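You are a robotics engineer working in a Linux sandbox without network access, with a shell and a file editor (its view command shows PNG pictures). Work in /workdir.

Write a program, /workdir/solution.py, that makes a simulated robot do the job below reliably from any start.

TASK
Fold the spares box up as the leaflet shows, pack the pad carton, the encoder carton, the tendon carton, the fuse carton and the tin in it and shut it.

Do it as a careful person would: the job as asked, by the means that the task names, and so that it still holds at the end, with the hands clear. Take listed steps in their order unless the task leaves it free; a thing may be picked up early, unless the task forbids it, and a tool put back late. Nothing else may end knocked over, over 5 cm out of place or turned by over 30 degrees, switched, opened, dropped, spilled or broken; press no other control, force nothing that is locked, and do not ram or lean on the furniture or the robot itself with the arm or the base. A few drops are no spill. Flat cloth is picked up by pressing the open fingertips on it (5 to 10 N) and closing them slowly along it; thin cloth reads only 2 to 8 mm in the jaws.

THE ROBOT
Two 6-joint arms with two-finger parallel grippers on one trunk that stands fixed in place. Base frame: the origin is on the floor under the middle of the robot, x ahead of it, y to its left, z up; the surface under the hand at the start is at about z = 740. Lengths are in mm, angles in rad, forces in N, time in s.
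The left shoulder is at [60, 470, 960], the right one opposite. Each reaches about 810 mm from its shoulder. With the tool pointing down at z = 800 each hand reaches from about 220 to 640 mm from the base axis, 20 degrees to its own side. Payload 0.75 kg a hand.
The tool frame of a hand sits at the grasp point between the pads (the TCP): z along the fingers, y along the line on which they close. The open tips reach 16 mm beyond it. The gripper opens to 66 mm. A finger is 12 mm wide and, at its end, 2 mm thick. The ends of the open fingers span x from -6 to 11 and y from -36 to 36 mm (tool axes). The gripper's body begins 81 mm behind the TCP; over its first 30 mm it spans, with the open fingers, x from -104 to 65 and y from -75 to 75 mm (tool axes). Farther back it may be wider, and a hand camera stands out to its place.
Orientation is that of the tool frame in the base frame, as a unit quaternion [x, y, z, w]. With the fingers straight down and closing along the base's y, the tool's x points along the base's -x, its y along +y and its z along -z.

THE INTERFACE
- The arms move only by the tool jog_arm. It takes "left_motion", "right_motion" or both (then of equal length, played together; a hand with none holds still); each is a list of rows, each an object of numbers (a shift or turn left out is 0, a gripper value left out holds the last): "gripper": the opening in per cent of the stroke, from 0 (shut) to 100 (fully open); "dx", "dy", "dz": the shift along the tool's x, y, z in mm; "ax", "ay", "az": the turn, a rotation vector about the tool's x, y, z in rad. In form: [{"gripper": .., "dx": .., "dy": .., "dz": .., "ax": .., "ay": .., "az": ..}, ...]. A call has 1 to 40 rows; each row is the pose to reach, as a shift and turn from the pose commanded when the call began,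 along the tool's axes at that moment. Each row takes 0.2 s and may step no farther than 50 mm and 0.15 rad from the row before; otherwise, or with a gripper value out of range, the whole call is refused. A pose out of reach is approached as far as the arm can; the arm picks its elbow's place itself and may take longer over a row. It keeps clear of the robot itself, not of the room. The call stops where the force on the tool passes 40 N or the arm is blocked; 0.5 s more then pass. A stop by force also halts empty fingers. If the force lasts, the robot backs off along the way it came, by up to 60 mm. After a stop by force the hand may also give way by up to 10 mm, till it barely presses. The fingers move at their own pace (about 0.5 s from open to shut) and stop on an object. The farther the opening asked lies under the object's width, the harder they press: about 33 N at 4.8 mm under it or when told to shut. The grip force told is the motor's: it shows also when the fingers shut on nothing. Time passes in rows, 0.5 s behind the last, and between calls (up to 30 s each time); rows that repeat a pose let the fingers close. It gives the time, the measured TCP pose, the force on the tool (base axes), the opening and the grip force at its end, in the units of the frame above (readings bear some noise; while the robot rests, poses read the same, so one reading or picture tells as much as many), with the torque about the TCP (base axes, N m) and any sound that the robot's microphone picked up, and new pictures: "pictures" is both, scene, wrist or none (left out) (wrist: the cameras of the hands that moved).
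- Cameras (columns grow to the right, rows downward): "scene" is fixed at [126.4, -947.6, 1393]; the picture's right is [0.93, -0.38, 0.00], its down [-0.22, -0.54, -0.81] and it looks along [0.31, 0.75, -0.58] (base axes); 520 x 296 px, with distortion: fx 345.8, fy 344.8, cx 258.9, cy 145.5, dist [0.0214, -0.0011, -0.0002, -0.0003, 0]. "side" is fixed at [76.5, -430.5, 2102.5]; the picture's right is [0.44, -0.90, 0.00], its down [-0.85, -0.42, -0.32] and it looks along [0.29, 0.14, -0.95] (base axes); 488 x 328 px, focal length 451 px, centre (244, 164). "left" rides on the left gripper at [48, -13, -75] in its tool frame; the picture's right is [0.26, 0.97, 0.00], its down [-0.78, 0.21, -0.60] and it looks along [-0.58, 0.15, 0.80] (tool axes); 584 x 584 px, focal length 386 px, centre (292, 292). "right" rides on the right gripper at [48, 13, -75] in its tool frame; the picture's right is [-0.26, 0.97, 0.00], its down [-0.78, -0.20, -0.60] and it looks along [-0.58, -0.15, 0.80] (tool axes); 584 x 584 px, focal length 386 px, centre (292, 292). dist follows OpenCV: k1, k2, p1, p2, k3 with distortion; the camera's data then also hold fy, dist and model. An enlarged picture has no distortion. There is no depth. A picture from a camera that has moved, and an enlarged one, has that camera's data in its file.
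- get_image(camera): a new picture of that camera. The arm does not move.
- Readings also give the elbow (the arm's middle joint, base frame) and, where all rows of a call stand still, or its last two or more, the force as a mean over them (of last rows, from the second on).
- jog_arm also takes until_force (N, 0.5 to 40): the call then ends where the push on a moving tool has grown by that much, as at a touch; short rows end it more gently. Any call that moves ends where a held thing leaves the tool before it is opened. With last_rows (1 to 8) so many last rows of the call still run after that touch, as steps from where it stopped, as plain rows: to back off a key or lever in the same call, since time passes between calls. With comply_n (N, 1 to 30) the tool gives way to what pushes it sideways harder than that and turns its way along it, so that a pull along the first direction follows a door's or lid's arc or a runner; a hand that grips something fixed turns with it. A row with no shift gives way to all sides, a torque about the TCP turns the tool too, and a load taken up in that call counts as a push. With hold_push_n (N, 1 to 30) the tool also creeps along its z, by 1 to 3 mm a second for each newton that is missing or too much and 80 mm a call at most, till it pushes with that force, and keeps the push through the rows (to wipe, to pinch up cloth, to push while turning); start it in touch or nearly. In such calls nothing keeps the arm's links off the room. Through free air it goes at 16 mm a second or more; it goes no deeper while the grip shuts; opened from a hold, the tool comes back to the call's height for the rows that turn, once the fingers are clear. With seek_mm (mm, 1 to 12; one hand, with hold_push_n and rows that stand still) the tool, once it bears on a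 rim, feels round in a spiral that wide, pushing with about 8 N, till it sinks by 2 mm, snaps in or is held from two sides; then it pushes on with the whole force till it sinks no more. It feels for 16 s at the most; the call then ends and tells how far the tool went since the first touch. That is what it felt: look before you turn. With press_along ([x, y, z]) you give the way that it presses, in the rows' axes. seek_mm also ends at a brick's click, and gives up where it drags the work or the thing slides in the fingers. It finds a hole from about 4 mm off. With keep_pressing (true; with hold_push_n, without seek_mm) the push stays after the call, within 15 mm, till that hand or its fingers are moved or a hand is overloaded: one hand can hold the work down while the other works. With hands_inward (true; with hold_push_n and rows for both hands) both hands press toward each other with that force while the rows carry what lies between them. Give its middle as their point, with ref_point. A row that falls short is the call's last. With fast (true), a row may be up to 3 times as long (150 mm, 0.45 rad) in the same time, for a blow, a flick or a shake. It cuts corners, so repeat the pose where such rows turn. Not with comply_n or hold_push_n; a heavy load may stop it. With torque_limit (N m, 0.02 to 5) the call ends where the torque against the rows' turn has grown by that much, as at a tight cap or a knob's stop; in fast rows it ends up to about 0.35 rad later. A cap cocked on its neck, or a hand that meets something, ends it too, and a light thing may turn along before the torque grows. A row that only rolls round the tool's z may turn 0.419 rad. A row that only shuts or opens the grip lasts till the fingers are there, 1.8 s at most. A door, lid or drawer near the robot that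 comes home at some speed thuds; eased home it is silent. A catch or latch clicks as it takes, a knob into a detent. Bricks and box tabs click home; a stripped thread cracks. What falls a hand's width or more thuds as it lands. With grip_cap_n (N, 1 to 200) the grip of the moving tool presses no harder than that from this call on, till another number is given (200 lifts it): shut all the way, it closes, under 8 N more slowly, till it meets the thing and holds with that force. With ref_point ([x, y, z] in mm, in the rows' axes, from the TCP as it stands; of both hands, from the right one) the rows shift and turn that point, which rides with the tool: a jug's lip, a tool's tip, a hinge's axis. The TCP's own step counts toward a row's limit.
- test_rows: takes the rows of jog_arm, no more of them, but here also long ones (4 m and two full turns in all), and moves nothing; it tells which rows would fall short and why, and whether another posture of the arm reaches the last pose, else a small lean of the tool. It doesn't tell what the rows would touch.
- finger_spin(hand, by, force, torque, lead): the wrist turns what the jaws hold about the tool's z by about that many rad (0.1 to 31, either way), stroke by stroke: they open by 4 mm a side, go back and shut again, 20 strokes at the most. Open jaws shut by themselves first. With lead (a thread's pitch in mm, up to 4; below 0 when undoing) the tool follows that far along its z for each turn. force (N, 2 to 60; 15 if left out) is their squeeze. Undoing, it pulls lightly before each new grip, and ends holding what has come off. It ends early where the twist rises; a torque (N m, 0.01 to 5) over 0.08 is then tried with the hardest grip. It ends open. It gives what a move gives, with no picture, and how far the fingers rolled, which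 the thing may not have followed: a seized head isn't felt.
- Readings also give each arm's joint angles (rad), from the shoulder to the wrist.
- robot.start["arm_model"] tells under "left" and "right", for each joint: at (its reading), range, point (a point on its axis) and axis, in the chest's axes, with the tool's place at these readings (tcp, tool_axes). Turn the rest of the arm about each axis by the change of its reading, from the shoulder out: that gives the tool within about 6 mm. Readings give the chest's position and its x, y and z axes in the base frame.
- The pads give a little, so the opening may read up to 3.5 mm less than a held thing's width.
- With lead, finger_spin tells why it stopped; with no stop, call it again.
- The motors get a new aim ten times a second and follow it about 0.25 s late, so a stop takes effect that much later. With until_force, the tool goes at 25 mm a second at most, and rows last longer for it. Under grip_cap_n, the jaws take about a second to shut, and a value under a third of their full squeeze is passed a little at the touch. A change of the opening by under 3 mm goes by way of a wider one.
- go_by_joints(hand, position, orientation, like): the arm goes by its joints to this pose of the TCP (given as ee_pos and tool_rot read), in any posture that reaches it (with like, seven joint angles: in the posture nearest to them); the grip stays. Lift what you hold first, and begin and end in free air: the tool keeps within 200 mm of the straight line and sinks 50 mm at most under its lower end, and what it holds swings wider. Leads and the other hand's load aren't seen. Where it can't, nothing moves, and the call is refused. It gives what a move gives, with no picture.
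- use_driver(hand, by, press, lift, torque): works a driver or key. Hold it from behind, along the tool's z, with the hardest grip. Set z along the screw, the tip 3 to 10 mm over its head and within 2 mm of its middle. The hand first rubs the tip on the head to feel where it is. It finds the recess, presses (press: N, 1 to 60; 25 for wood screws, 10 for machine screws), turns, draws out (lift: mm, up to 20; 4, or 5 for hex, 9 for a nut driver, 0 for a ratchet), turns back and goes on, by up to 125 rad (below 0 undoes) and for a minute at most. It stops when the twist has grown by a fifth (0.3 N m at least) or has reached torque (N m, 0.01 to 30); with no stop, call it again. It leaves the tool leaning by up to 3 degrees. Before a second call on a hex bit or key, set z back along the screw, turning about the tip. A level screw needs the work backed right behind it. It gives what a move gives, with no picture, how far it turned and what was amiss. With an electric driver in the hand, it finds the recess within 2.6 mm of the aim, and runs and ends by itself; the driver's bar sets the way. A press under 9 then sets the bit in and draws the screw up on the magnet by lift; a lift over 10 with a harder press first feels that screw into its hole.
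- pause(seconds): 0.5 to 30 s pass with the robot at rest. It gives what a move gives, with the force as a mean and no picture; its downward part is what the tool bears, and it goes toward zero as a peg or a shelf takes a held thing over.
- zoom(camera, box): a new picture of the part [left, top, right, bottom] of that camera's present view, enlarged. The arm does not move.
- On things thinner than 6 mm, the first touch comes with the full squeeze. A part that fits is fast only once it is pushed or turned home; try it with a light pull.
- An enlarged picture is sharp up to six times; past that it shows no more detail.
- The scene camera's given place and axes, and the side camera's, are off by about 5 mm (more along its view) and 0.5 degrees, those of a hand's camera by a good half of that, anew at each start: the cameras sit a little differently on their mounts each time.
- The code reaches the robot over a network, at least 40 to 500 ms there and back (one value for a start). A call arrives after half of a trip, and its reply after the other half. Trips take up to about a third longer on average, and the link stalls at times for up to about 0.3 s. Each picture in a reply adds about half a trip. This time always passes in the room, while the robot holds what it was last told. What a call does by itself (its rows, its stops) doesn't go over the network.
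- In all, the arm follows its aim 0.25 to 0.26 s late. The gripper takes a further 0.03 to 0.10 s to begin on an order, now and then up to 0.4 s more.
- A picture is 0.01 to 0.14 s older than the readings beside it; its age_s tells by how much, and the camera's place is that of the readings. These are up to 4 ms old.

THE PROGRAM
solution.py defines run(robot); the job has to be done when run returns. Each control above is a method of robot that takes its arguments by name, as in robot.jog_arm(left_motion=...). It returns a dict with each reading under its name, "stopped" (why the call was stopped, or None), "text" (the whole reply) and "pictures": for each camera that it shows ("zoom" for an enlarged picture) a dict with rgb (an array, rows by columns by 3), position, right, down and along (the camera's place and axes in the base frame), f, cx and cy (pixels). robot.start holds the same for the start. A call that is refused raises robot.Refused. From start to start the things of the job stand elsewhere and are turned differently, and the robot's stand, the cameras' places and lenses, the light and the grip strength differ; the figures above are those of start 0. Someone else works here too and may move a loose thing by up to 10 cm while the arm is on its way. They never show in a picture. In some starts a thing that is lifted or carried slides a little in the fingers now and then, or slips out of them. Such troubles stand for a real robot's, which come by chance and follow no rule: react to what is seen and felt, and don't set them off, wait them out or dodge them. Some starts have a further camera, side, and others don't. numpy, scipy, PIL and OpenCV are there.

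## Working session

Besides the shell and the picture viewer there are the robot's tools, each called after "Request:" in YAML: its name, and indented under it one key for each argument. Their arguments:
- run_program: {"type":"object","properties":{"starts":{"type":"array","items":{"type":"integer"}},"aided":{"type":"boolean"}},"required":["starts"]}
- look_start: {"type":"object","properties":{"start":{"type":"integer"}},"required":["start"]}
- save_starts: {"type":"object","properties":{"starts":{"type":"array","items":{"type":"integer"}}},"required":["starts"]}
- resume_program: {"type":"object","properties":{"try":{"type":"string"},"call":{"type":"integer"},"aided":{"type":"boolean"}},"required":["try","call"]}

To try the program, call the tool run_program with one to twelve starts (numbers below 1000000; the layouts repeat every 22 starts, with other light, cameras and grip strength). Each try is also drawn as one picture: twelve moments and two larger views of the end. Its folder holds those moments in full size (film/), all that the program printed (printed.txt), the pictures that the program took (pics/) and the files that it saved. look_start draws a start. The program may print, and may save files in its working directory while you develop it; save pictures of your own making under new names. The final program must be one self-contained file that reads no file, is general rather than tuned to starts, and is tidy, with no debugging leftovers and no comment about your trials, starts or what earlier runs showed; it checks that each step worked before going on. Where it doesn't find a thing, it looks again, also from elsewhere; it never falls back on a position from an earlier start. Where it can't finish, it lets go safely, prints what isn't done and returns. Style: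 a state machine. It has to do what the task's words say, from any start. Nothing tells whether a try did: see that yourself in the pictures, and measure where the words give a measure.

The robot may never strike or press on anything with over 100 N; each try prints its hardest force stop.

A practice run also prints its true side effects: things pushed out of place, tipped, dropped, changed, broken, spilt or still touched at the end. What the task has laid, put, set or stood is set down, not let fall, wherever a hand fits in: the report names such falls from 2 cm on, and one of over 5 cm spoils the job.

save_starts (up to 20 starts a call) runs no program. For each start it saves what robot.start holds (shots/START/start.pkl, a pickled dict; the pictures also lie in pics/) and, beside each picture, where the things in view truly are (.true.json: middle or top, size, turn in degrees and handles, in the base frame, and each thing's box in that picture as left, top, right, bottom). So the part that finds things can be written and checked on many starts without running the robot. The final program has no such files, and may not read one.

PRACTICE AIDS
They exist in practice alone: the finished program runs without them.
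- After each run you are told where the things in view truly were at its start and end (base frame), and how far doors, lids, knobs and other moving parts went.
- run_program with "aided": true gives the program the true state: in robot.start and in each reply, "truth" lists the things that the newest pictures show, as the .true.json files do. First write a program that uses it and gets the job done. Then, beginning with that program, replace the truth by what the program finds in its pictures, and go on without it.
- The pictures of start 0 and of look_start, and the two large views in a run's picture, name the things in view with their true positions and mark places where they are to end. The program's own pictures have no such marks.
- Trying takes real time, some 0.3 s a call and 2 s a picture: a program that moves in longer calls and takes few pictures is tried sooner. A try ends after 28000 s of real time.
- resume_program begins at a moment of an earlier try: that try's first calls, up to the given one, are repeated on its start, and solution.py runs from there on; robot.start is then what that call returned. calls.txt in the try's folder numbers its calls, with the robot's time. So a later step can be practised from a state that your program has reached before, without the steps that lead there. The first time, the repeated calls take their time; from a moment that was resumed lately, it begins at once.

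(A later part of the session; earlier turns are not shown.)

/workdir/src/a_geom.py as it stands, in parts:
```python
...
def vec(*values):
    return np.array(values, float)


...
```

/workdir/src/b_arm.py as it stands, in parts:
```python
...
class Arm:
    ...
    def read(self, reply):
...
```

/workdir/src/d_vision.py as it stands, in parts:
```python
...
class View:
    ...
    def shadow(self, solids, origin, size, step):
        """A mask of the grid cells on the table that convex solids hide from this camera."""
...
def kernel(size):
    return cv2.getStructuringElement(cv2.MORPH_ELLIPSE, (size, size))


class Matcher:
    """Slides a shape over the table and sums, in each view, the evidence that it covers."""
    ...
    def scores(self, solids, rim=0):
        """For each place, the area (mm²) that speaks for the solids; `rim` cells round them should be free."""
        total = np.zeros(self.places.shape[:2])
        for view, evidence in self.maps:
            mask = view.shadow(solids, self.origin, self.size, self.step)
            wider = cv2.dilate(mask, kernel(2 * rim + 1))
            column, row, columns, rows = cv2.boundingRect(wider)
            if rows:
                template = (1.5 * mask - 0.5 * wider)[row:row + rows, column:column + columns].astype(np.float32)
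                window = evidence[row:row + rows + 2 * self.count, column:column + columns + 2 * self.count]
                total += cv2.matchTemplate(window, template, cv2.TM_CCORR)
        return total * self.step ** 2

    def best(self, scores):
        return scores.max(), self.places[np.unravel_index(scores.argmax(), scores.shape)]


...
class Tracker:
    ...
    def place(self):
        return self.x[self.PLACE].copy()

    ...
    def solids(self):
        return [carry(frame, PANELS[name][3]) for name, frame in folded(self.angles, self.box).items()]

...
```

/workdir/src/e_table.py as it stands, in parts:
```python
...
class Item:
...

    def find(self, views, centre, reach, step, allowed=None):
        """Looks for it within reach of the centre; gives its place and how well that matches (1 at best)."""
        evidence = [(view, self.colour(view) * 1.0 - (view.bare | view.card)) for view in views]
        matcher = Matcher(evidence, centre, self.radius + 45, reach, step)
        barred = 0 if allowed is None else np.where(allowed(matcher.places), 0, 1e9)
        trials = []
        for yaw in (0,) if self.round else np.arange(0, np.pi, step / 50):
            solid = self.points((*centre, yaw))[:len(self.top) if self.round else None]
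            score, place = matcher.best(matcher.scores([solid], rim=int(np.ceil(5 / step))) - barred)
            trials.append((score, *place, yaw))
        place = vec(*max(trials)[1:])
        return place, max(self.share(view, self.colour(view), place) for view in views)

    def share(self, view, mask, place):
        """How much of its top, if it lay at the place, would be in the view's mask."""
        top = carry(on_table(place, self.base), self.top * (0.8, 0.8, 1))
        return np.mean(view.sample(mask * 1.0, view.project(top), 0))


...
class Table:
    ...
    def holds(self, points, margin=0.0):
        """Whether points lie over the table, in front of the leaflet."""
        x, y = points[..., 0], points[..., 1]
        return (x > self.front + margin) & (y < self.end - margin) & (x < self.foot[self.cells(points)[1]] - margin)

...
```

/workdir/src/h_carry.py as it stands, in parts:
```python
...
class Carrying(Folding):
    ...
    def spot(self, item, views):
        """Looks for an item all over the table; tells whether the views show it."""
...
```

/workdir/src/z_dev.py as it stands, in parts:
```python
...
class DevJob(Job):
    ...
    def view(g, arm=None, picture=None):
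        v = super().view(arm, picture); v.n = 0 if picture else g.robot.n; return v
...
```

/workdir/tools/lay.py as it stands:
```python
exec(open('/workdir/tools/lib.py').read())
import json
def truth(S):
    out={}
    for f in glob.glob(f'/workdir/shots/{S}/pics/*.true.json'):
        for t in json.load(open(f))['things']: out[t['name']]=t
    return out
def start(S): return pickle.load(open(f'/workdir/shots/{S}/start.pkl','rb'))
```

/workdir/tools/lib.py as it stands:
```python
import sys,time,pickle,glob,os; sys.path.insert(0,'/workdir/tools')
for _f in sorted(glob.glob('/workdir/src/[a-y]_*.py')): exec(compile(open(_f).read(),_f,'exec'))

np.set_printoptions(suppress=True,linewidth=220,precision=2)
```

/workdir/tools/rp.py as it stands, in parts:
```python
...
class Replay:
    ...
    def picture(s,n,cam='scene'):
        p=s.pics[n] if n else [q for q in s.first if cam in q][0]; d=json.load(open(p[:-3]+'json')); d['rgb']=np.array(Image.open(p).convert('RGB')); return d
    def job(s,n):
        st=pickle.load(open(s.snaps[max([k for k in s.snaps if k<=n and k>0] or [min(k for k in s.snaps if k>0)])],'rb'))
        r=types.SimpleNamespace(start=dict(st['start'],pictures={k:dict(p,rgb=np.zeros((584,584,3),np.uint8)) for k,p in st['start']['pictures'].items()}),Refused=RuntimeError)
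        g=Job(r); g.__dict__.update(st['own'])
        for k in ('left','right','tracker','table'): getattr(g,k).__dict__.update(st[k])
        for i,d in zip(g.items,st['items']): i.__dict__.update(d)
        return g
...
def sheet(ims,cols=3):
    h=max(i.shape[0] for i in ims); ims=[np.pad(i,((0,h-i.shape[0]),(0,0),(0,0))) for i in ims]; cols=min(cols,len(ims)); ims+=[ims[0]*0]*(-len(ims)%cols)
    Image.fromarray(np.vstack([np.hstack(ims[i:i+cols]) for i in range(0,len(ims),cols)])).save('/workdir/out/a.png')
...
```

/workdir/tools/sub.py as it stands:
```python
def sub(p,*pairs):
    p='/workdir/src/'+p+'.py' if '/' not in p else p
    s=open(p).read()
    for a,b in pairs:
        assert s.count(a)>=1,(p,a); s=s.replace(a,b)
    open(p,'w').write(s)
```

```bash
cd /workdir; cat src/z_dev.py; cat b build.py ex/a.py ex/all.py; cat tools/rp.py tools/s.sh tools/sub.py; ls tools
```

```text
# ---------------------------------------------------------------- DEV ONLY
import pickle, base64, zlib, traceback, time as _time
np.set_printoptions(suppress=True, linewidth=250, precision=1)
STOP_AT = None; VERBOSE = (); SNAP = None
TN={('side',1):'left side',('side',-1):'right side','inner':'inner wall','rim':'wall top','front':'front wall','back':'back wall','lid':'lid','flap':'lid flap',('wing',1):'left lid wing',('wing',-1):'right lid wing',
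    ('ear',1,1):'left front ear',('ear',-1,1):'right front ear',('ear',1,-1):'left back ear',('ear',-1,-1):'right back ear'}
def short(c): return c if isinstance(c,str) else c[0][0]+''.join('+' if k>0 else '-' for k in c[1:])
def say(*a):
    with open('say.txt', 'a') as f: print(*a, file=f)

class Spy:
    def __init__(s, robot, n0=0):
        s._r = robot; s.start = robot.start; s.Refused = robot.Refused; s.n = n0; s.log = []; s.truth = {}; s.fresh = {}; s.t = 0; s.job = None; s.last = {}
        s.note(robot.start)
    def note(s, r):
        s.fresh = {t['name'].replace('spares box ', ''): t for t in r.get('truth') or []}
        s.truth.update(s.fresh); s.t = r.get('time_s', s.t); s.last.update({k: v for k, v in r.items() if k not in ('pictures', 'truth')})
    def __getattr__(s, name):
        f = getattr(s._r, name)
        def g(**kw):
            r = f(**kw); s.n += 1; s.note(r)
            if r.get('stopped'): say('  STOP', s.n, r['stopped'][:90], [r.get(a + '_contact_force') for a in ('left', 'right')])
            for l in r['text'].split('\n'):
                if l.startswith('heard') or 'out of reach' in l: say('  ', s.n, l[:200])
            return r
        return g

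class DevJob(Job):
    op = ''
    def truebox(g):
        b = g.robot.truth.get('spares box'); return vec(b['centre'][0], b['centre'][1], wrap(np.radians(b['yaw'] + 180))) if b else None
    def true_angles(g):
        return {c: g.robot.fresh[n]['now'] for c, n in TN.items() if 'now' in g.robot.fresh.get(n, {})}
    def status(g):
        T = g.true_angles(); A = g.tracker.angles; S = dict(zip(CREASES, np.degrees(g.tracker.spread[3:17]))); tb = g.truebox()
        s = ' '.join(f"{short(c)}={A[c]:.0f}" + (f"~{S[c]:.0f}" if S[c] > 2.5 else '') + (f"({T[c]:.0f})" if c in T and abs(T[c] - A[c]) > 1.5 else '') for c in CREASES if abs(A[c]) > 2.5 or abs(T.get(c, 0)) > 2.5)
        tilt = g.robot.fresh.get('spares box', {}).get('tilt')
        return f"box {g.tracker.place * (1, 1, 57.3)}" + (f" err {(g.tracker.place - tb) * (1, 1, 57.3)}" if tb is not None else '') + (f' TILT {tilt}' if tilt and tilt > 1 else '') + ' ' + s
    def fit(g, views, search=True):
        before = g.tracker.x.copy(), g.tracker.cov.astype(np.float32); ok = super().fit(views, search); mis = [g.tracker.mismatch(v) for v in views]
        g.robot.log.append(dict(n=g.robot.n, views=[(v.camera, v.n, getattr(v, 'motors', None)) for v in views], search=search, before=before, after=g.tracker.x.copy(), mis=mis, truth=g.true_angles(), box=g.truebox(), op=g.op))
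        say(f"   {g.robot.n} look {''.join(v.camera[0] for v in views)} mis={mis}", g.status()); return ok
    def view(g, arm=None, picture=None):
        v = super().view(arm, picture); v.n = 0 if picture else g.robot.n; return v
    def sight(g, arm, item):
        off = super().sight(arm, item); t = g.robot.truth.get(item.name)
        say(f"   {g.robot.n} sight {item.name} {item.place * (1, 1, 57.3)} base {item.base} off {off:.0f}", '' if not t else f"err {item.place[:2] - t['centre'][:2]} {(np.degrees(item.place[2]) - t['yaw'] + 90) % 180 - 90:.0f}"); return off
    def tell(g, arm, tag=''):
        B = np.linalg.inv(g.tracker.box); p = B @ arm.pose; a = B @ arm.aimed; r = g.robot.last; b = g.robot.fresh.get('spares box', {})
        say(f"     {g.robot.n} {arm.name[0]} {tag} {f'[other w={g.other(arm).width} g={r.get(g.other(arm).name + "_grasp_force")}]' if g.other(arm).busy and g.other(arm).width > 1 else ''} at {p[:3, 3]} d {(p - a)[:3, 3]} w={arm.width}/{arm.opening:.0f} g={r.get(arm.name + '_grasp_force')} |", ' '.join(f'{short(c)}={v:.1f}' if c in ('front', 'rim', 'inner') else f'{short(c)}={v:.0f}' for c, v in g.true_angles().items() if abs(v) > 2.5), b.get('centre', ''), b.get('tilt', ''))
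    def play(g, arm, track, free=True, **options):
        try: super().play(arm, track, free, **options)
        finally:
            if g.op in VERBOSE or 'all' in VERBOSE: g.tell(arm, 'free' if free else '')
    def follow(g, arm, steps, **options):
        if g.op in VERBOSE and len(steps[-1]) > 2 and len(steps) < 3: say('        F', np.linalg.inv(g.tracker.box)[:3, :3] @ steps[-1][2])
        super().follow(arm, steps, **options)
    def easiest(g, plans):
        c = super().easiest(plans); s = c[0] if isinstance(c, tuple) else c
        if isinstance(s, Stance): say(f"     stance {s.arm.name[0]} {short(s.crease)} {s.station} {s.roll:.0f}", c[1] if isinstance(c, tuple) else '')
        elif g.op in VERBOSE: say('     way', c)
        return c
    def snap(g):
        d = {k: v for k, v in g.__dict__.items() if k not in ('robot', 'cameras', 'left', 'right', 'tracker', 'table', 'items')}
        items = [{k: v for k, v in i.__dict__.items() if k in ('place', 'base', 'packed', 'refuted')} for i in g.items]
        pickle.dump(dict(n=g.robot.n, own=d, items=items, start=g.robot.start0, **{k: getattr(g, k).__dict__ for k in ('left', 'right', 'tracker', 'table')}), open(f'snap_{g.robot.n:03d}_{g.state}.pkl', 'wb'))
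        pickle.dump(g.robot.log, open('log.pkl', 'wb'))

def _state(name):
    def f(g):
        g.snap()
        if STOP_AT and STOP_AT(g): raise SystemExit
        return getattr(Job, name)(g)
    return f
def _op(name):
    def f(g, *a, **k):
        say(f"{g.robot.n} t={g.robot.t:.0f} {g.state} {name}", *[x.name if hasattr(x, 'name') else f'{x.arm.name[0]} {x.item.name} lean {x.cost * 15:.0f}' if isinstance(x, Grasp) else x for x in a if not callable(x)])
        old, g.op = g.op, name
        try: return getattr(Job, name)(g, *a, **k)
        except Trouble as e: say('  TROUBLE', g.robot.n, name, e); raise
        finally: g.op = old
    return f
for _n in Job.STEPS: setattr(DevJob, _n, _state(_n))
for _n in 'calibrate survey withdraw search transfer hold tip_up stand overfold slide fold_ear lift_front roll_front raise_back lift_lid tuck_flap press_lid check_contents'.split(): setattr(DevJob, _n, _op(_n))

def experiment(g): g.run()

def run(robot):
    st = pickle.loads(zlib.decompress(base64.b64decode(SNAP))) if SNAP else None
    spy = Spy(robot, st['n'] if st else 0); now = spy.start
    if st: spy.start = st['start']
    spy.start0 = {k: v for k, v in spy.start.items() if k not in ('truth', 'text')}
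    spy.start0['pictures'] = {k: dict(p, rgb=np.zeros((584, 584, 3), np.uint8) if k in ('left', 'right') else None) for k, p in spy.start['pictures'].items()}
    if not st: open('start0.z', 'wb').write(zlib.compress(pickle.dumps(spy.start0)))
    spy.start0['pictures'] = {k: dict(p, rgb=None) for k, p in spy.start0['pictures'].items()}
    if st: spy.start = dict(spy.start, pictures={k: dict(p, rgb=np.zeros((584, 584, 3), np.uint8)) for k, p in spy.start['pictures'].items()})
    g = DevJob(spy)
    if st:
        g.__dict__.update(st['own'])
        for k in ('left', 'right', 'tracker', 'table'): getattr(g, k).__dict__.update(st[k])
        for i, d in zip(g.items, st['items']): i.__dict__.update(d)
    t0 = _time.time()
    try: experiment(g)
    except SystemExit: pass
    except Exception: say('\n'.join(l for l in traceback.format_exc().split('\n') if '~~' not in l and '^^' not in l)[-900:])
    finally:
        g.snap(); say('END', g.robot.n, g.state, f't={g.robot.t:.0f} real={_time.time() - t0:.0f} cpu={_time.process_time():.0f}', g.status())
#!/bin/bash
# ./b ex/p.py [run call]
cd /workdir
if [ -n "$2" ]; then ./build.py $1 $(ls runs/$2*/snap_$(printf %03d $3)_*.pkl | head -1); else ./build.py $1; fi
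#!/usr/bin/env python3
"""build.py [experiment.py [snapshot.pkl]] -> solution.py"""
import sys,glob,base64,zlib
s=''.join(open(f).read().rstrip('\n')+'\n\n\n' for f in sorted(glob.glob('/workdir/src/[a-y]_*.py')))
if len(sys.argv)>1:
    s+=open('/workdir/src/z_dev.py').read()+open(sys.argv[1]).read()
    s+='\nSNAP = '+(repr(base64.b64encode(zlib.compress(open(sys.argv[2],'rb').read()))) if len(sys.argv)>2 else 'None')+'\n'
open('/workdir/solution.py','w').write(s.rstrip('\n')+'\n'); compile(s,'s','exec'); print(len(s.splitlines()),'lines')
VERBOSE=('raise_back','withdraw','lift_lid','tuck_flap','press_lid')
STOP_AT = lambda g: g.tries[g.state] > (g.state=='fold_front')

# replay helpers: R=Replay('069',14); R.look(364) -> (job, views, entry);  python3 tools/rp.py RUN START CALL... draws out/a.png
import sys,glob,json,pickle,types,os
os.environ['OMP_NUM_THREADS']=os.environ['OPENBLAS_NUM_THREADS']='1'
from PIL import Image
for _f in sorted(glob.glob('/workdir/src/[a-y]_*.py')): exec(compile(open(_f).read(),_f,'exec'))
np.set_printoptions(suppress=True,linewidth=220,precision=1)
def short(c): return c if isinstance(c,str) else c[0][0]+''.join('+' if k>0 else '-' for k in c[1:])
class Replay:
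    def __init__(s,run,start):
        s.dir=glob.glob(f'/workdir/runs/{run}*_start{start}')[0]; s.log=pickle.load(open(s.dir+'/log.pkl','rb'))
        calls=[int(l.split()[0]) for l in open(s.dir+'/calls.txt') if 'get_image' in l]
        pics=sorted(glob.glob(s.dir+'/pics/*.png'),key=lambda p:int(os.path.basename(p).split('_')[0]))
        s.first=[p for p in pics if os.path.basename(p).startswith('000_')]; pics=[p for p in pics if p not in s.first]
        s.pics=dict(zip(calls[::-1],pics[::-1])); s.snaps={int(os.path.basename(p).split('_')[1]):p for p in glob.glob(s.dir+'/snap_*.pkl')}
    def picture(s,n,cam='scene'):
        p=s.pics[n] if n else [q for q in s.first if cam in q][0]; d=json.load(open(p[:-3]+'json')); d['rgb']=np.array(Image.open(p).convert('RGB')); return d
    def job(s,n):
        st=pickle.load(open(s.snaps[max([k for k in s.snaps if k<=n and k>0] or [min(k for k in s.snaps if k>0)])],'rb'))
        r=types.SimpleNamespace(start=dict(st['start'],pictures={k:dict(p,rgb=np.zeros((584,584,3),np.uint8)) for k,p in st['start']['pictures'].items()}),Refused=RuntimeError)
        g=Job(r); g.__dict__.update(st['own'])
        for k in ('left','right','tracker','table'): getattr(g,k).__dict__.update(st[k])
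        for i,d in zip(g.items,st['items']): i.__dict__.update(d)
        return g
    def look(s,n):
        e=[e for e in s.log if e['n']==n][0]; g=s.job(n); g.tracker.x,g.tracker.cov=e['before'][0].copy(),e['before'][1].astype(float); vs=[]
        for cam,k,m in e['views']:
            arm=None if cam=='scene' else getattr(g,cam)
            if arm: arm.motors=m
            vs.append(g.view(arm,s.picture(k,cam)))
        return g,vs,e
def draw(g,v,size=584):
    im=v.picture['rgb'].copy(); g.tracker.aim(v); a=im.copy()
    a[v.card]=a[v.card]*.5+(120,0,0); a[v.bare]=a[v.bare]*.6+(0,70,0)
    for p in g.tracker.solids():
        if ((p-v.eye)@v.frame[:3,2]>15).all(): cv2.polylines(a,[np.rint((v.project(p)-.5)*8).astype(np.int32)],True,(0,255,255),1,cv2.LINE_AA,3)
    return cv2.resize(a,(size,int(size*a.shape[0]/a.shape[1])),interpolation=cv2.INTER_AREA)
def errs(g,e):
    A=g.tracker.angles; S=dict(zip(CREASES,np.degrees(g.tracker.spread[3:17])))
    return f"err {(g.tracker.place-e['box'])*(1,1,57.3) if e['box'] is not None else ''} "+' '.join(f"{short(c)}={A[c]:.0f}~{S[c]:.1f}({t:.0f})" for c,t in e['truth'].items() if abs(A[c]-t)>1.5)
def sheet(ims,cols=3):
    h=max(i.shape[0] for i in ims); ims=[np.pad(i,((0,h-i.shape[0]),(0,0),(0,0))) for i in ims]; cols=min(cols,len(ims)); ims+=[ims[0]*0]*(-len(ims)%cols)
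    Image.fromarray(np.vstack([np.hstack(ims[i:i+cols]) for i in range(0,len(ims),cols)])).save('/workdir/out/a.png')
if __name__=='__main__':
    R=Replay(sys.argv[1],sys.argv[2]); ims=[]
    for n in map(int,sys.argv[3:]):
        g,vs,e=R.look(n); ok=g.fit(vs,e['search']); print(n,ok,[g.tracker.mismatch(v) for v in vs],errs(g,e)); ims+=[draw(g,v,480) for v in vs]
    sheet(ims)
#!/bin/bash
# s.sh RUN START [from-call] [to-call]
awk -v a=${3:-0} -v b=${4:-99999} '{ n=($1 ~ /^[0-9]+$/)?$1:(($2 ~ /^[0-9]+$/)?$2:n); if (n>=a && n<=b) print }' /workdir/runs/$1*_start$2/say.txt | grep -v "sight.* off [0-9] " | sed -E 's/  */ /g; s/mis=\[0\] //; s/fold_//; s/\[ /[/g; s/ \]/]/g; s/ e[+-][+-]=(8[4-9]|90)(~[0-9])?(\((8[4-9]|90)\))?//g; s/, 74[12].0\] 0$/]/; s/\.0\b//g' | cut -c1-${W:-190}
def sub(p,*pairs):
    p='/workdir/src/'+p+'.py' if '/' not in p else p
    s=open(p).read()
    for a,b in pairs:
        assert s.count(a)>=1,(p,a); s=s.replace(a,b)
    open(p,'w').write(s)
cal.py
cal2.py
dry.py
dryall.sh
fake.py
ffit.py
geo.py
id.py
kfit.py
kin.py
lag.py
lay.py
lean.py
lib.py
m2.py
maps.py
mos.py
ov.py
plot.py
rect.py
rl.py
rp.py
s.sh
say.py
side.py
sl.sh
stiff.py
stiff2.py
sub.py
summ.py
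t1.py
t_find.py
tipchk.py
tips.py
tv.py
txt.py
vis0.py
```

```bash
cd /workdir; cat > /tmp/t.py <<'E'
import pickle,glob,numpy as np,os
np.set_printoptions(suppress=True,precision=0)
for r in ('065','066','067','069','075','076'):
  for d in glob.glob(f'runs/{r}*_start14'):
    last=None
    for p in sorted(glob.glob(d+'/snap_*.pkl')):
        s=pickle.load(open(p,'rb')); t=s['items'][4]['place']
        k=None if t is None else tuple(np.rint(t[:2]))
        if k!=last: print(r,os.path.basename(p),k)
        last=k
E
python3 /tmp/t.py; cat tools/dry.py; cat tools/dryall.sh; tools/s.sh 076 14 570 | tail -30
```

```text
065 snap_031_fold_sides.pkl (np.float64(612.0), np.float64(-156.0))
067 snap_031_fold_sides.pkl (np.float64(596.0), np.float64(-384.0))
069 snap_317_fold_front.pkl (np.float64(596.0), np.float64(-384.0))
075 snap_362_fold_front.pkl (np.float64(596.0), np.float64(-384.0))
076 snap_406_fold_front.pkl (np.float64(596.0), np.float64(-384.0))
076 snap_651_pack.pkl (np.float64(699.0), np.float64(-380.0))
076 snap_666_pack.pkl (np.float64(579.0), np.float64(-345.0))
# kinematic dry run: dry.py [-v] layouts...
exec(open('/workdir/tools/lay.py').read())
import traceback
V='-v' in sys.argv
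class Fake:
    class Refused(Exception): pass
    def __init__(s,S): s.start=start(S)
class Dry(Job):
    rows=0; worst=0
    def note(g,*a):
        if V: print('  ',*a)
    def call(g,*a,**k): return {}
    def anchor(g,arm): arm.told=arm.tcp
    def play(g,arm,track,free=True,**o):
        arm.force=20; arm.told=arm.tcp; g.rows+=len(track)+2.5; arm.goal,arm.opening,_=track[-1]; arm.motors=arm.goal.copy(); arm.width=max(arm.opening,2)
    def check_card(g,arm): pass
    def check_load(g,grasp): grasp.arm.width=grasp.width
    def look(g,arm):
        g.rows+=12; k=g.tracker; k.reset(k.BOX,k.x[k.BOX],WANTED[k.BOX]/2)
        for c in ('front','rim','inner'):
            if g.angle('rim')>30: k.expect('front',89.5,1); k.expect('rim',78,1); k.expect('inner',102,1)
        if g.op=='tuck_flap': k.expect('lid',80,1)
    def sight(g,arm,item): g.rows+=12; return 0
    def survey(g): pass
    def check_contents(g): return True
    def easiest(g,plans):
        plans=list(plans); c=super().easiest(plans); p=[p for p in plans if p[0] is c][0]; st=p[1].strain(p[2]); room=min(gap(h,BODY,g.obstacles(p[1],planning=True)) for h in p[2])
        s=c[0] if isinstance(c,tuple) else c
        t=f"{g.op} {p[1].name[0]} {(s.crease,s.station,round(s.roll)) if isinstance(s,Stance) else ''} {c[1] if isinstance(c,tuple) else ''} strain {st:.1f} room {room:.0f}"
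        g.note(t)
        if st>4.5 or room<7 or (g.op=='tip_up' and c[1]<38): g.odd.append(t)
        return c
    def transfer(g,gr,pl,into):
        item=gr.item; c=gr.arm.strain([gr.at(item.place,0)])+gr.arm.strain([gr.at(pl,0)]); t=f"{item.name[:3]} {gr.arm.name[0]} lean {gr.cost*15:.0f} {np.round(item.place[:2])}->{np.round(pl[:2])} cost {c:.0f}"; g.note(t); g.moves+=1
        if c>12: g.odd.append(t)
        super().transfer(gr,pl,into)
    def get_ready(g):
        st=g.robot.start; T=g.T; t=T['spares box']; k=g.tracker; k.reset(k.PLACE,(*t['centre'][:2],wrap(np.radians(t['yaw']+180))),(1,1,.005)); k.reset(k.RIG,0,np.r_[[1e-4]*12,[.1,.1,.1,1e-4,1e-4,1e-4]*2,[6,6,6,.008,.008,.008]])
        v=g.view(picture=st['pictures']['scene']); k.fit([v],False); g.table.note(v,k.box)
        for a in (g.left,g.right):
            try: g.table.note(g.view(a,st['pictures'][a.name]),k.box)
            except Trouble: pass
        k.fix_rig()
        for it in g.items: g.lay(it,vec(*T[it.name]['centre'][:2],np.radians(T[it.name]['yaw'])))
        for a in (g.right,g.left): g.rest(a,margin=60)
        return 'fold_sides'
def _op(name):
    def f(g,*a,**k): g.op=name; return getattr(Job,name)(g,*a,**k)
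    return f
for n in 'hold tip_up stand overfold slide fold_ear lift_front roll_front raise_back lift_lid tuck_flap press_lid'.split(): setattr(Dry,n,_op(n))
for S in [int(a) for a in sys.argv[1:] if a!='-v'] or range(22):
    g=Dry(Fake(S)); g.T=truth(S); g.odd=[]; g.moves=0; g.op=''; t0=time.time(); print('==',S,end=' ')
    try: g.run()
    except Exception: print(traceback.format_exc()[-700:])
    print(f'   t={g.rows/5:.0f} cpu={time.time()-t0:.0f} moves={g.moves}',' ; '.join(g.odd))
#!/bin/bash
cd /workdir; export OMP_NUM_THREADS=1 OPENBLAS_NUM_THREADS=1
(python3 tools/dry.py 0 1 2 3 4 5 6 7 8 9 10 > out/d1.txt &  python3 tools/dry.py 11 12 13 14 15 16 17 18 19 20 21 > out/d2.txt; wait); cat out/d1.txt out/d2.txt | cut -c1-260 | uniq | grep -v "^Not done" | sed 's/The box is folded, packed and shut./OK/' | paste -sd' ' | sed 's/== /\n/g'
 570 l free at [-2.6 80.9 98.2] d [0.7 -1.2 1.2] w=36.7/36 g=0.1 | s+=89 s-=89 inner=102.6 rim=76.4 front=89.6 flap=58 [374, -31]
 573 look r box [376.4 -30.9 -0.9] err [2.4 0.1 0.1] front=90 rim=67 inner=115~4 back=20(22) flap=59 s+=89 w+=91 s-=90(89) w-=87
 574 look r box [376.4 -30.8 -0.9] err [2.4 0.2 0.1] front=90 rim=67 inner=115~4 back=20(22) flap=59 s+=89 w+=91 s-=89 w-=87
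 575 look r box [376.5 -30.8 -0.9] err [2.5 0.2 0.1] front=90 rim=67 inner=115~4 back=20(22) flap=59 s+=89 w+=91 s-=89 w-=87
575 t=1064 pack transfer l pad carton lean 20 [342.9 -70.3 -1.6] True
596 t=1095 pack transfer l encoder carton lean 28 [403.7 -81.2 -1.6] True
613 t=1119 pack transfer l tendon carton lean 0 [344.1 2.7 -4.7] True
631 t=1140 pack transfer l fuse carton lean 10 [405.2 11.8 -6.3] True
648 t=1163 pack transfer r tin lean 20 [404.5 -30.2 0.2] True
 651 sight tin [698.6 -380.4 0.] base 0 off 103 err [62.6 -500.4] 2
651 t=1170 pack withdraw
 652 r at [225. -350. 75.6] d [-1.4 -1.1 0.5] w=65.4/66 g=0.1 | back=22 flap=58 w+=91 w-=88 [374, -31]
 653 r free at [219.7 -377.1 199.1] d [1.2 -0.3 4.2] w=65.4/66 g=0 | rim=76.3 flap=58 w+=91 w-=88 [374, -31]
 654 r free at [-39.2 -368.3 222.3] d [1.5 1.6 2.3] w=65.4/66 g=0.1 | back=22 flap=58 w+=91 w-=88 [374, -31]
654 t=1176 pack survey
 660 look srl mis=[0, 0, 0] box [378.7 -30.7 -1.3] err [4.7 0.3 -0.3] front=90 rim=67(76) inner=117~6(103) back=20 flap=58 s+=90(89) w+=91 s-=90(88) w-=88
 663 look r box [378.6 -30.6 -1.3] err [4.6 0.4 -0.3] front=91 rim=67 inner=117~6 back=20(22) flap=58 s+=90(89) w+=91 s-=91(88) w-=88
 665 look r box [378.6 -30.5 -1.3] err [4.6 0.5 -0.3] front=91 rim=67(76) inner=117~6 back=20(22) flap=58 s+=90(89) w+=91 s-=91(88) e--=82(86) w-=88
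 666 look r box [378.5 -30.5 -1.3] err [4.5 0.5 -0.3] front=91 rim=67(76) inner=117~6 back=20(22) flap=58 s+=90(89) w+=91 s-=91(88) e--=82(86) w-=88
END 666 pack t=1209 real=617 cpu=41 box [378.5 -30.5 -1.3] err [4.5 0.5 -0.3] front=91 rim=67(76) inner=117~6 back=20(22) flap=58 s+=90(89) w+=91 s-=91(88) e--=82(86) w-=88
```

```bash
cd /workdir; ls -d runs/06[5-9]* runs/07*; cat tools/lay.py; ls runs/067_start14/pics | head -20; python3 - <<'E'
import json,glob
for S in range(22):
    T={t['name']:t for t in json.load(open(glob.glob(f'/workdir/shots/{S}/pics/*scene*.true.json')[0]))['things']} if 0 else None
print(open(glob.glob('/workdir/shots/14/pics/*scene*.true.json')[0]).read()[:1500])
E
```

```text
runs/065_start0
runs/065_start14
runs/065_start4
runs/066_start14
runs/067_start0
runs/067_start14
runs/067_start2
runs/067_start4
runs/068_start14
runs/068_start17
runs/068_start2
runs/069_start14
runs/070_start14
runs/071_start14
runs/072_start14
runs/073_start14
runs/074_start14
runs/075_start14
runs/076_start14
exec(open('/workdir/tools/lib.py').read())
import json
def truth(S):
    out={}
    for f in glob.glob(f'/workdir/shots/{S}/pics/*.true.json'):
        for t in json.load(open(f))['things']: out[t['name']]=t
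    return out
def start(S): return pickle.load(open(f'/workdir/shots/{S}/start.pkl','rb'))
000_left.json
000_left.png
000_right.json
000_right.png
000_scene.json
000_scene.png
000_side.json
000_side.png
006_scene.json
006_scene.png
008_right.json
008_right.png
011_right.json
011_right.png
014_right.json
014_right.png
016_right.json
016_right.png
019_right.json
019_right.png
{"time_s": 0.0, "things": [{"name": "spares box", "centre": [352.0, -164.0, 741.0], "size": [163.0, 173.0, 3.0], "yaw": -176.0, "tilt": 0, "foot_top_z": [740.0, 743.0], "box": [220, 150, 294, 204]}, {"name": "pad carton", "centre": [352.0, 107.0, 749.0], "size": [62.0, 40.0, 19.0], "yaw": 105.0, "tilt": 0, "foot_top_z": [740.0, 759.0], "box": [211, 123, 227, 137]}, {"name": "spares box inside", "top": [352.0, -166.0, 743.0], "size": [136.0, 136.0], "yaw": -176.0}, {"name": "encoder carton", "centre": [333.0, 206.0, 750.0], "size": [48.0, 42.0, 20.0], "yaw": 29.0, "tilt": 0, "foot_top_z": [740.0, 760.0]}, {"name": "tendon carton", "centre": [562.0, 183.0, 749.0], "size": [55.0, 36.0, 18.0], "yaw": -138.0, "tilt": 0, "foot_top_z": [740.0, 758.0], "box": [248, 100, 260, 110]}, {"name": "fuse carton", "centre": [433.0, 133.0, 749.0], "size": [50.0, 28.0, 18.0], "yaw": 119.0, "tilt": 0, "foot_top_z": [740.0, 758.0], "box": [225, 115, 240, 125]}, {"name": "tin", "centre": [636.0, 120.0, 749.0], "size": [43.0, 43.0, 18.0], "yaw": 178.0, "tilt": 0, "foot_top_z": [740.0, 758.0], "box": [272, 102, 283, 111]}, {"name": "spares box right side", "centre": [245.0, -172.0, 741.0], "moves": "turns", "axis": [-0.08, 1.0, 0.0], "pivot": [271.0, -170.0, 741.0], "now": -0.0, "shut_open": [90.0, 0.0], "box": [214, 171, 251, 212]}, {"name": "spares box front wall", "centre": [343.0, -52.0, 741.0], "moves": "turns", "axis":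 [1.0, 0.08, 0.0], "pivot": [345.0, -77.0, 741.0], "now": -0.0, "shut_open":
```

```bash
cd /workdir; export OMP_NUM_THREADS=1; cat > tools/spot.py <<'E'
# spot.py RUN START : replays the first spotting of the items
import sys; _a=sys.argv[1:]; sys.argv=sys.argv[:1]
exec(open('/workdir/tools/rp.py').read().split("if __name__")[0])
def truth(S):
    out={}
    for f in glob.glob(f'/workdir/shots/{S%22}/pics/*.true.json'):
        for t in json.load(open(f))['things']: out[t['name']]=t
    return out
def calib(run,S):
    R=Replay(run,S); n=min(k for k in R.snaps if k>0); g=R.job(n); vs=[]
    for e in R.log:
        if e['n']<=n:
            for cam,k,m in e['views']:
                arm=None if cam=='scene' else getattr(g,cam)
                if arm: arm.motors=m
                vs.append(g.view(arm,R.picture(k,cam)))
    return R,g,vs
if __name__=='__main__' and _a:
  for run,S in zip(_a[::2],map(int,_a[1::2])):
    R,g,vs=calib(run,S); T=truth(S); print('==',run,S,len(vs),'front',g.table.front,'end',g.table.end)
    for it in g.items:
        it.place=None; ok=g.spot(it,vs); t=T[it.name]
        tp=vec(*t['centre'][:2],np.radians(t['yaw']))
        print('  ',it.name,ok,it.place[:2] if ok else '',tp[:2],'shares true',np.array([it.share(v,it.colour(v),tp) for v in vs]), np.array([it.share(v,it.colour(v),it.place) for v in vs]) if ok and np.linalg.norm((it.place-tp)[:2])>15 else '')
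    ims=[]
    for v in vs:
        a=v.picture['rgb'].copy(); a[v.white]=a[v.white]*.5+(120,0,120); ims.append(cv2.resize(a,(320,int(320*a.shape[0]/a.shape[1])),interpolation=cv2.INTER_AREA))
    sheet(ims,5)
E
python3 tools/spot.py 067 0 067 2 067 4 068 17 067 14
```

```text
== 067 0 14 front 195.0 end 195.0
   pad carton True [456.  16.] [457.  20.] shares true [0.7 0.5 0.  0.  0.  0.  1.  0.4 0.1 0.  0.  0.  0.  0. ] 
   encoder carton True [560. -72.] [557. -66.] shares true [0.7 0.4 0.  0.  0.  0.  0.7 0.7 0.9 0.  0.  0.  0.  0. ] 
   tendon carton True [584.  52.] [582.  55.] shares true [0.7 0.2 0.  0.  0.  0.  0.  0.  0.2 0.  0.  0.  0.  0. ] 
   fuse carton True [352.  92.] [351.  91.] shares true [0.6 0.6 0.  0.  0.  0.  0.  0.  0.  0.  0.  0.  0.  0.1] 
   tin True [ 484. -112.] [ 485. -106.] shares true [0.8 0.6 0.  0.  0.  0.  0.8 0.7 1.  0.  0.  0.7 0.  0. ] 
== 067 2 14 front 200.0 end 355.0
   pad carton True [320.  68.] [326.  60.] shares true [1.  1.  0.  0.  0.  1.  0.  0.6 0.3 0.3 0.7 0.  0.  0.2] 
   encoder carton True [504. 164.] [505. 153.] shares true [0.9 0.9 0.  0.  0.  0.7 0.  0.  0.  0.3 0.  0.  0.  0. ] 
   tendon carton True [324. 260.] [325. 253.] shares true [1. 1. 0. 0. 0. 0. 0. 0. 0. 0. 0. 0. 0. 0.] 
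   fuse carton True [576. 168.] [578. 156.] shares true [1.  1.  0.  0.  0.  0.  0.  0.  0.  0.6 0.  0.  0.  0. ] 
   tin True [ 604. -360.] [371. 163.] shares true [0.9 0.9 0.  0.  0.  0.9 0.  0.  0.  0.  0.  0.  0.  0. ] [0.5 0.5 0.  0.  0.5 0.4 0.6 0.  0.7 0.  0.8 0.  0.  0. ]
== 067 4 14 front 245.0 end 405.0
   pad carton True [288.  36.] [297.  30.] shares true [1.  1.  0.  0.  0.  0.  0.  0.  0.5 0.  0.9 0.  0.  1. ] 
   encoder carton True [360. 316.] [364. 302.] shares true [0.6 0.9 0.  0.  0.  0.  0.  0.  0.  0.  1.  0.  0.  0. ] 
   tendon carton True [436. 228.] [441. 218.] shares true [1.  1.  0.  0.  0.  0.  1.  0.  0.6 0.3 0.6 0.6 0.  0. ] 
   fuse carton True [580. 284.] [581. 275.] shares true [0.9 0.9 0.  0.  0.  0.  0.3 0.  0.  1.  0.  0.  0.  0. ] 
   tin True [ 748. -196.] [582. 161.] shares true [0.7 0.7 0.  0.  0.  0.  0.  0.  0.3 0.8 0.  0.2 0.  0. ] [0.5 0.5 1.  0.7 0.  0.  0.5 0.8 0.7 0.  0.  0.  0.  0. ]
== 068 17 30 front 245.0 end 400.0
   pad carton True [388. 220.] [388. 205.] shares true [0.8 0.  0.  0.  0.  0.6 0.  0.  0.2 0.1 0.3 0.2 0.  0.  0.8 0.  0.9 0.  0.7 0.8 0.8 0.  0.  0.  0.  0.  0.  0.  0.  0. ] 
   encoder carton True [496. 224.] [493. 217.] shares true [0.7 0.  0.8 0.  0.  0.1 0.  0.7 0.1 0.4 0.1 0.  0.  0.  0.8 0.  0.9 0.7 0.  0.  0.  0.  0.4 0.  0.3 0.  0.  0.  0.  0. ] 
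   tendon carton True [532. 308.] [521. 286.] shares true [0.7 0.  0.8 0.  0.  0.3 0.  0.5 0.  0.  0.  0.  0.  0.  0.8 0.  0.9 0.3 0.  0.  0.  0.  0.  0.  0.  0.  0.  0.  0.  0. ] [0.2 0.  0.5 0.  0.  0.1 0.  0.3 0.  0.  0.  0.  0.  0.  0.3 0.  0.5 0.1 0.  0.  0.  0.  0.  0.  0.  0.  0.  0.  0.  0. ]
   fuse carton True [584. 200.] [578. 198.] shares true [0.6 0.  0.8 0.  0.  0.  0.  0.8 0.  0.8 0.  0.4 0.  0.1 0.7 0.  0.8 0.7 0.  0.4 0.  0.7 0.  0.  0.  0.  0.  0.  0.  0. ] 
   tin True [ 676. -348.] [651. 190.] shares true [0.6 0.  0.7 0.  0.  0.  0.  0.6 0.  0.1 0.  0.  0.  0.2 0.5 0.  0.6 0.6 0.  0.  0.  0.5 0.  0.  0.  0.  0.  0.  0.  0. ] [0.6 0.6 0.3 0.6 0.  0.  0.5 0.  0.  0.8 0.8 0.7 0.  0.  0.  0.  0.  0.  0.  0.  0.  0.3 0.  0.4 0.  0.  0.4 0.  0.4 0. ]
== 067 14 14 front 205.0 end 300.0
   pad carton True [352. 112.] [352. 107.] shares true [0.9 1.  0.8 0.8 0.  0.  0.  0.  0.3 0.1 0.  0.  0.9 0. ] 
   encoder carton True [332. 212.] [333. 206.] shares true [0.  0.4 0.6 0.5 0.  0.  0.  0.  0.  0.  0.  0.  0.  0. ] 
   tendon carton True [568. 188.] [562. 183.] shares true [0.8 0.8 0.7 0.5 0.  0.  0.  0.  0.  0.  0.  0.  0.  0. ] 
   fuse carton True [436. 136.] [433. 133.] shares true [0.8 0.8 0.7 0.5 0.  0.  0.  0.  0.  0.  0.  0.  0.  0. ] 
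   tin True [ 596. -384.] [636. 120.] shares true [0.7 0.8 0.4 0.8 0.  0.  0.  0.  0.  0.  0.  0.  0.  0. ] [0.6 0.6 0.2 0.5 0.  0.  0.2 0.8 0.6 0.  0.  0.  0.  0.2]
```

View /workdir/out/a.png

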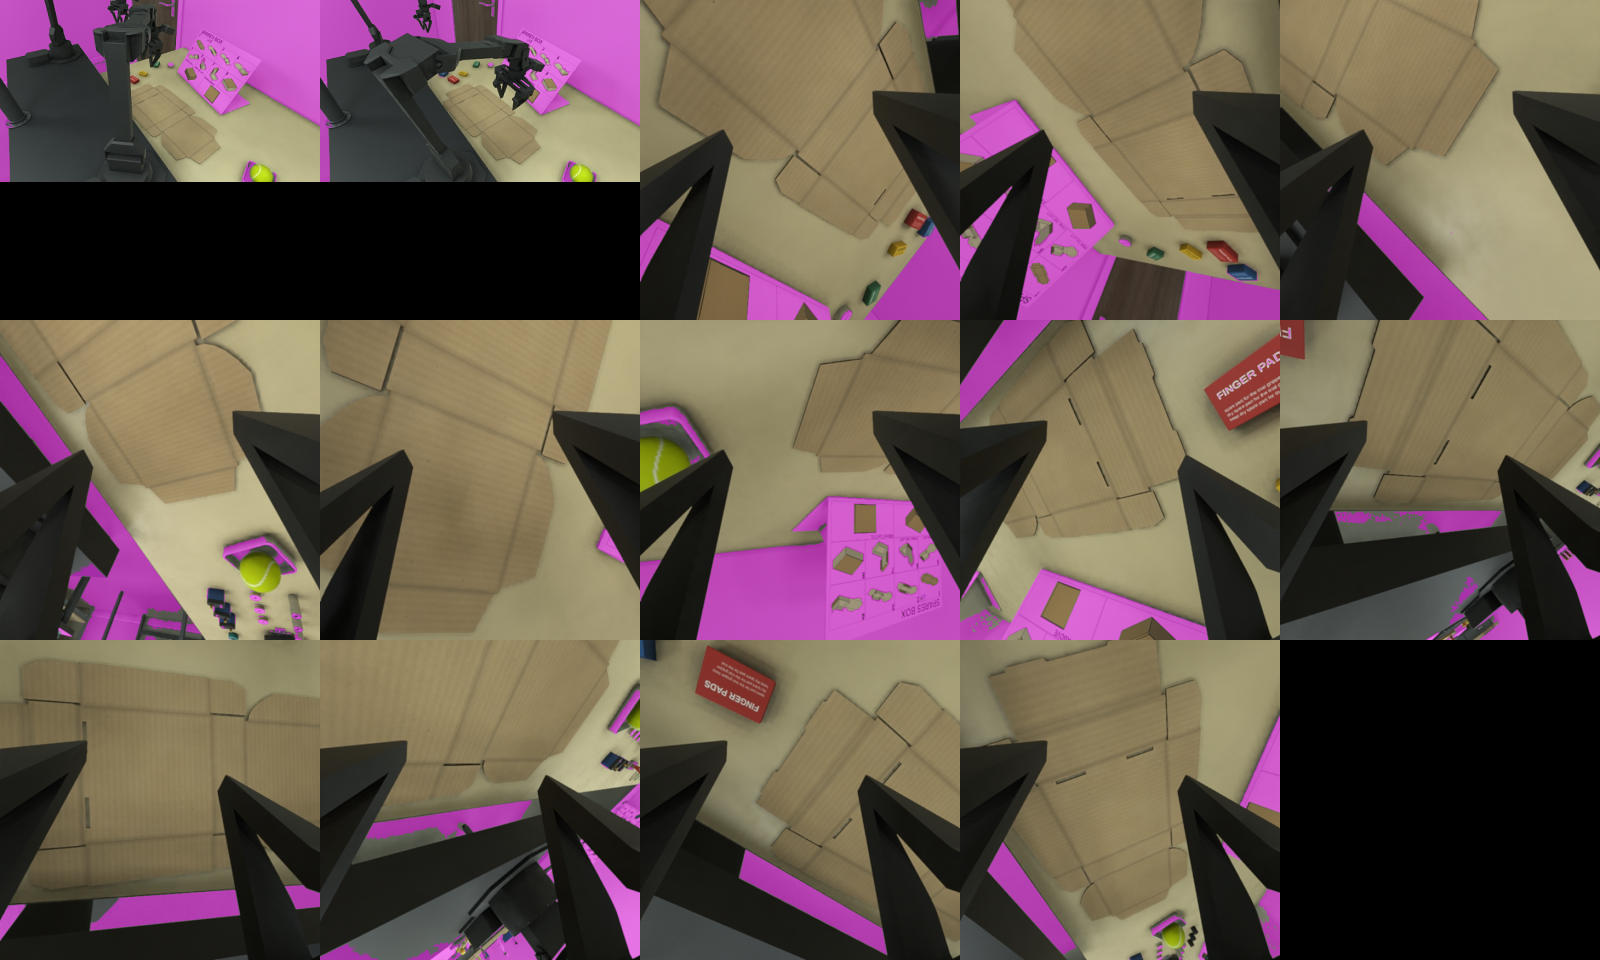

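```bash
cd /workdir; export OMP_NUM_THREADS=1; python3 - <<'E'
exec(open('/workdir/tools/sub.py').read())
sub('d_vision',('''        """For each place, the area (mm²) that speaks for the solids; `rim` cells round them should be free."""
        total = np.zeros(self.places.shape[:2])
        for view, evidence in self.maps:
            mask = view.shadow(solids, self.origin, self.size, self.step)
            wider = cv2.dilate(mask, kernel(2 * rim + 1))
            column, row, columns, rows = cv2.boundingRect(wider)
            if rows:
                template = (1.5 * mask - 0.5 * wider)[row:row + rows, column:column + columns].astype(np.float32)
                window = evidence[row:row + rows + 2 * self.count, column:column + columns + 2 * self.count]
                total += cv2.matchTemplate(window, template, cv2.TM_CCORR)
        return total * self.step ** 2
''','''        """For each place, the area (mm²) that speaks for the solids.

        With a rim of some cells, it is how well they stand out from that rim instead: 1 at best.
        """
        total = np.zeros(self.places.shape[:2])
        for view, evidence in self.maps:
            mask = view.shadow(solids, self.origin, self.size, self.step)
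            wider = cv2.dilate(mask, kernel(2 * rim + 1))
            column, row, columns, rows = cv2.boundingRect(wider)
            if rows:
                weights = (mask / mask.sum() - (wider - mask) / (wider - mask).sum()) / 2 if rim else mask * self.step ** 2
                window = evidence[row:row + rows + 2 * self.count, column:column + columns + 2 * self.count]
                template = weights[row:row + rows, column:column + columns].astype(np.float32)
                total += cv2.matchTemplate(window, template, cv2.TM_CCORR)
        return total
'''),('''mask * self.step ** 2''','''mask * float(self.step) ** 2'''))
sub('e_table',('''    def find(self, views, centre, reach, step, allowed=None):
        """Looks for it within reach of the centre; gives its place and how well that matches (1 at best)."""
        evidence = [(view, self.colour(view) * 1.0 - (view.bare | view.card)) for view in views]
        matcher = Matcher(evidence, centre, self.radius + 45, reach, step)
''','''    def find(self, view, centre, reach, step, allowed=None):
        """Looks for it within reach of the centre; gives its place and how well that matches (1 at best)."""
        evidence = self.colour(view) * 1.0 - (view.bare | view.card)
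        matcher = Matcher([(view, evidence)], centre, self.radius + 65, reach, step)
'''),('''rim=int(np.ceil(5 / step))) - barred)
            trials.append((score, *place, yaw))
        place = vec(*max(trials)[1:])
        return place, max(self.share(view, self.colour(view), place) for view in views)
''','''rim=int(np.ceil(9 / step))) - barred)
            trials.append((score, *place, yaw))
        return vec(*max(trials)[1:]), max(trials)[0]
'''))
E
cat > /tmp/t.py <<'E'
import sys; sys.argv=sys.argv[:1]
exec(open('/workdir/tools/spot.py').read())
np.set_printoptions(precision=2)
for run,S in (('067',0),('067',2),('067',4),('068',17),('067',14)):
    R,g,vs=calib(run,S); T=truth(S); print('==',run,S); vs=vs[:15]
    for it in g.items:
        tp=vec(*T[it.name]['centre'][:2]); good=[];bad=[]
        for v in vs:
            # window centred on where the view looks
            p,q=it.find(v,(480,-40),400,4,lambda pl:g.table.holds(pl,5)); e=np.linalg.norm(p[:2]-tp)
            (good if e<30 else bad).append((round(q,2),v.camera[0],int(e)))
        print('  ',it.name[:3],'good',' '.join('%.2f%s%d'%x for x in sorted(good)[::-1][:5]),'| bad',' '.join('%.2f%s%d'%x for x in sorted(bad)[::-1][:3]))
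E
time python3 /tmp/t.py
```

```text
== 067 0
   pad good 0.81s4 0.71r1 0.51r4 0.42s4 | bad 0.34l141 0.27l463 0.26l387
   enc good 0.84r7 0.82r9 0.77l6 0.72s6 0.51s12 | bad 0.27l396 0.26l341 0.25r349
   ten good 0.71s3 | bad 0.44r128 0.44r124 0.36s232
   fus good 0.77s3 0.75s1 | bad 0.36r263 0.34l239 0.32r268
   tin good 0.80l6 0.78r10 0.77s6 0.73r10 0.53l7 | bad 0.36s165 0.28l327 0.27l238
== 067 2
   pad good 0.80s4 0.79s4 0.76r10 0.58r4 0.44l24 | bad 0.25r458 0.25r310 0.25r182
   enc good 0.69s7 0.68s7 0.37r19 | bad 0.27r196 0.27l75 0.26l338
   ten good 0.64s8 0.63s8 | bad 0.35r181 0.30l270 0.27l420
   fus good 0.75s8 0.72s8 0.64l20 | bad 0.29r282 0.28r263 0.27r668
   tin good 0.82s5 0.80s5 0.79r23 | bad 0.44r570 0.44l477 0.42r575
== 067 4
   pad good 0.78s5 0.69l10 0.68s5 0.59l14 0.40l27 | bad 0.41l391 0.40r250 0.31l244
   enc good 0.74s10 0.36s10 | bad 0.54l32 0.41l276 0.38r100
   ten good 0.74s10 0.74s10 0.73r18 0.62l18 0.57l26 | bad 0.42l235 0.41l30 0.26r534
   fus good 0.77s9 0.76s9 0.62l21 0.36r21 | bad 0.37l375 0.35l142 0.31l363
   tin good 0.80l25 0.76s7 0.74s7 0.36l28 | bad 0.42r297 0.40r413 0.37r388
== 068 17
   pad good 0.80s5 0.66r19 0.66r11 0.48l5 | bad 0.38r204 0.38r200 0.30l629
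   enc good 0.64r15 0.62r7 0.61s7 0.52r11 0.38l11 | bad 0.29l597 0.27s508 0.26r437
   ten good 0.60s9 0.59r29 0.45r18 | bad 0.62r35 0.48r44 0.27s576
   fus good 0.73s6 0.70r19 0.67r17 0.66r28 0.59l14 | bad 0.28s343 0.28r202 0.27l339
   tin good 0.80r27 0.73s9 | bad 0.64r33 0.57r30 0.43r538
== 067 14
   pad good 0.79s5 0.74r4 0.63r1 0.62l5 0.58s5 | bad 0.27l408 0.27l375 0.26r560
   enc good 0.74r7 0.50r14 0.49s2 | bad 0.34s126 0.33l91 0.29l649
   ten good 0.76r2 0.72r16 0.68s7 0.60s6 | bad 0.34l224 0.27l520 0.27l454
   fus good 0.83r4 0.79r3 0.76s7 0.75s4 | bad 0.33l86 0.27l441 0.27l342
   tin good 0.75r14 0.74s8 0.73s8 0.53r17 | bad 0.43r559 0.41l466 0.39r517
real	0m17.585s
user	0m16.824s
sys	0m0.723s
```

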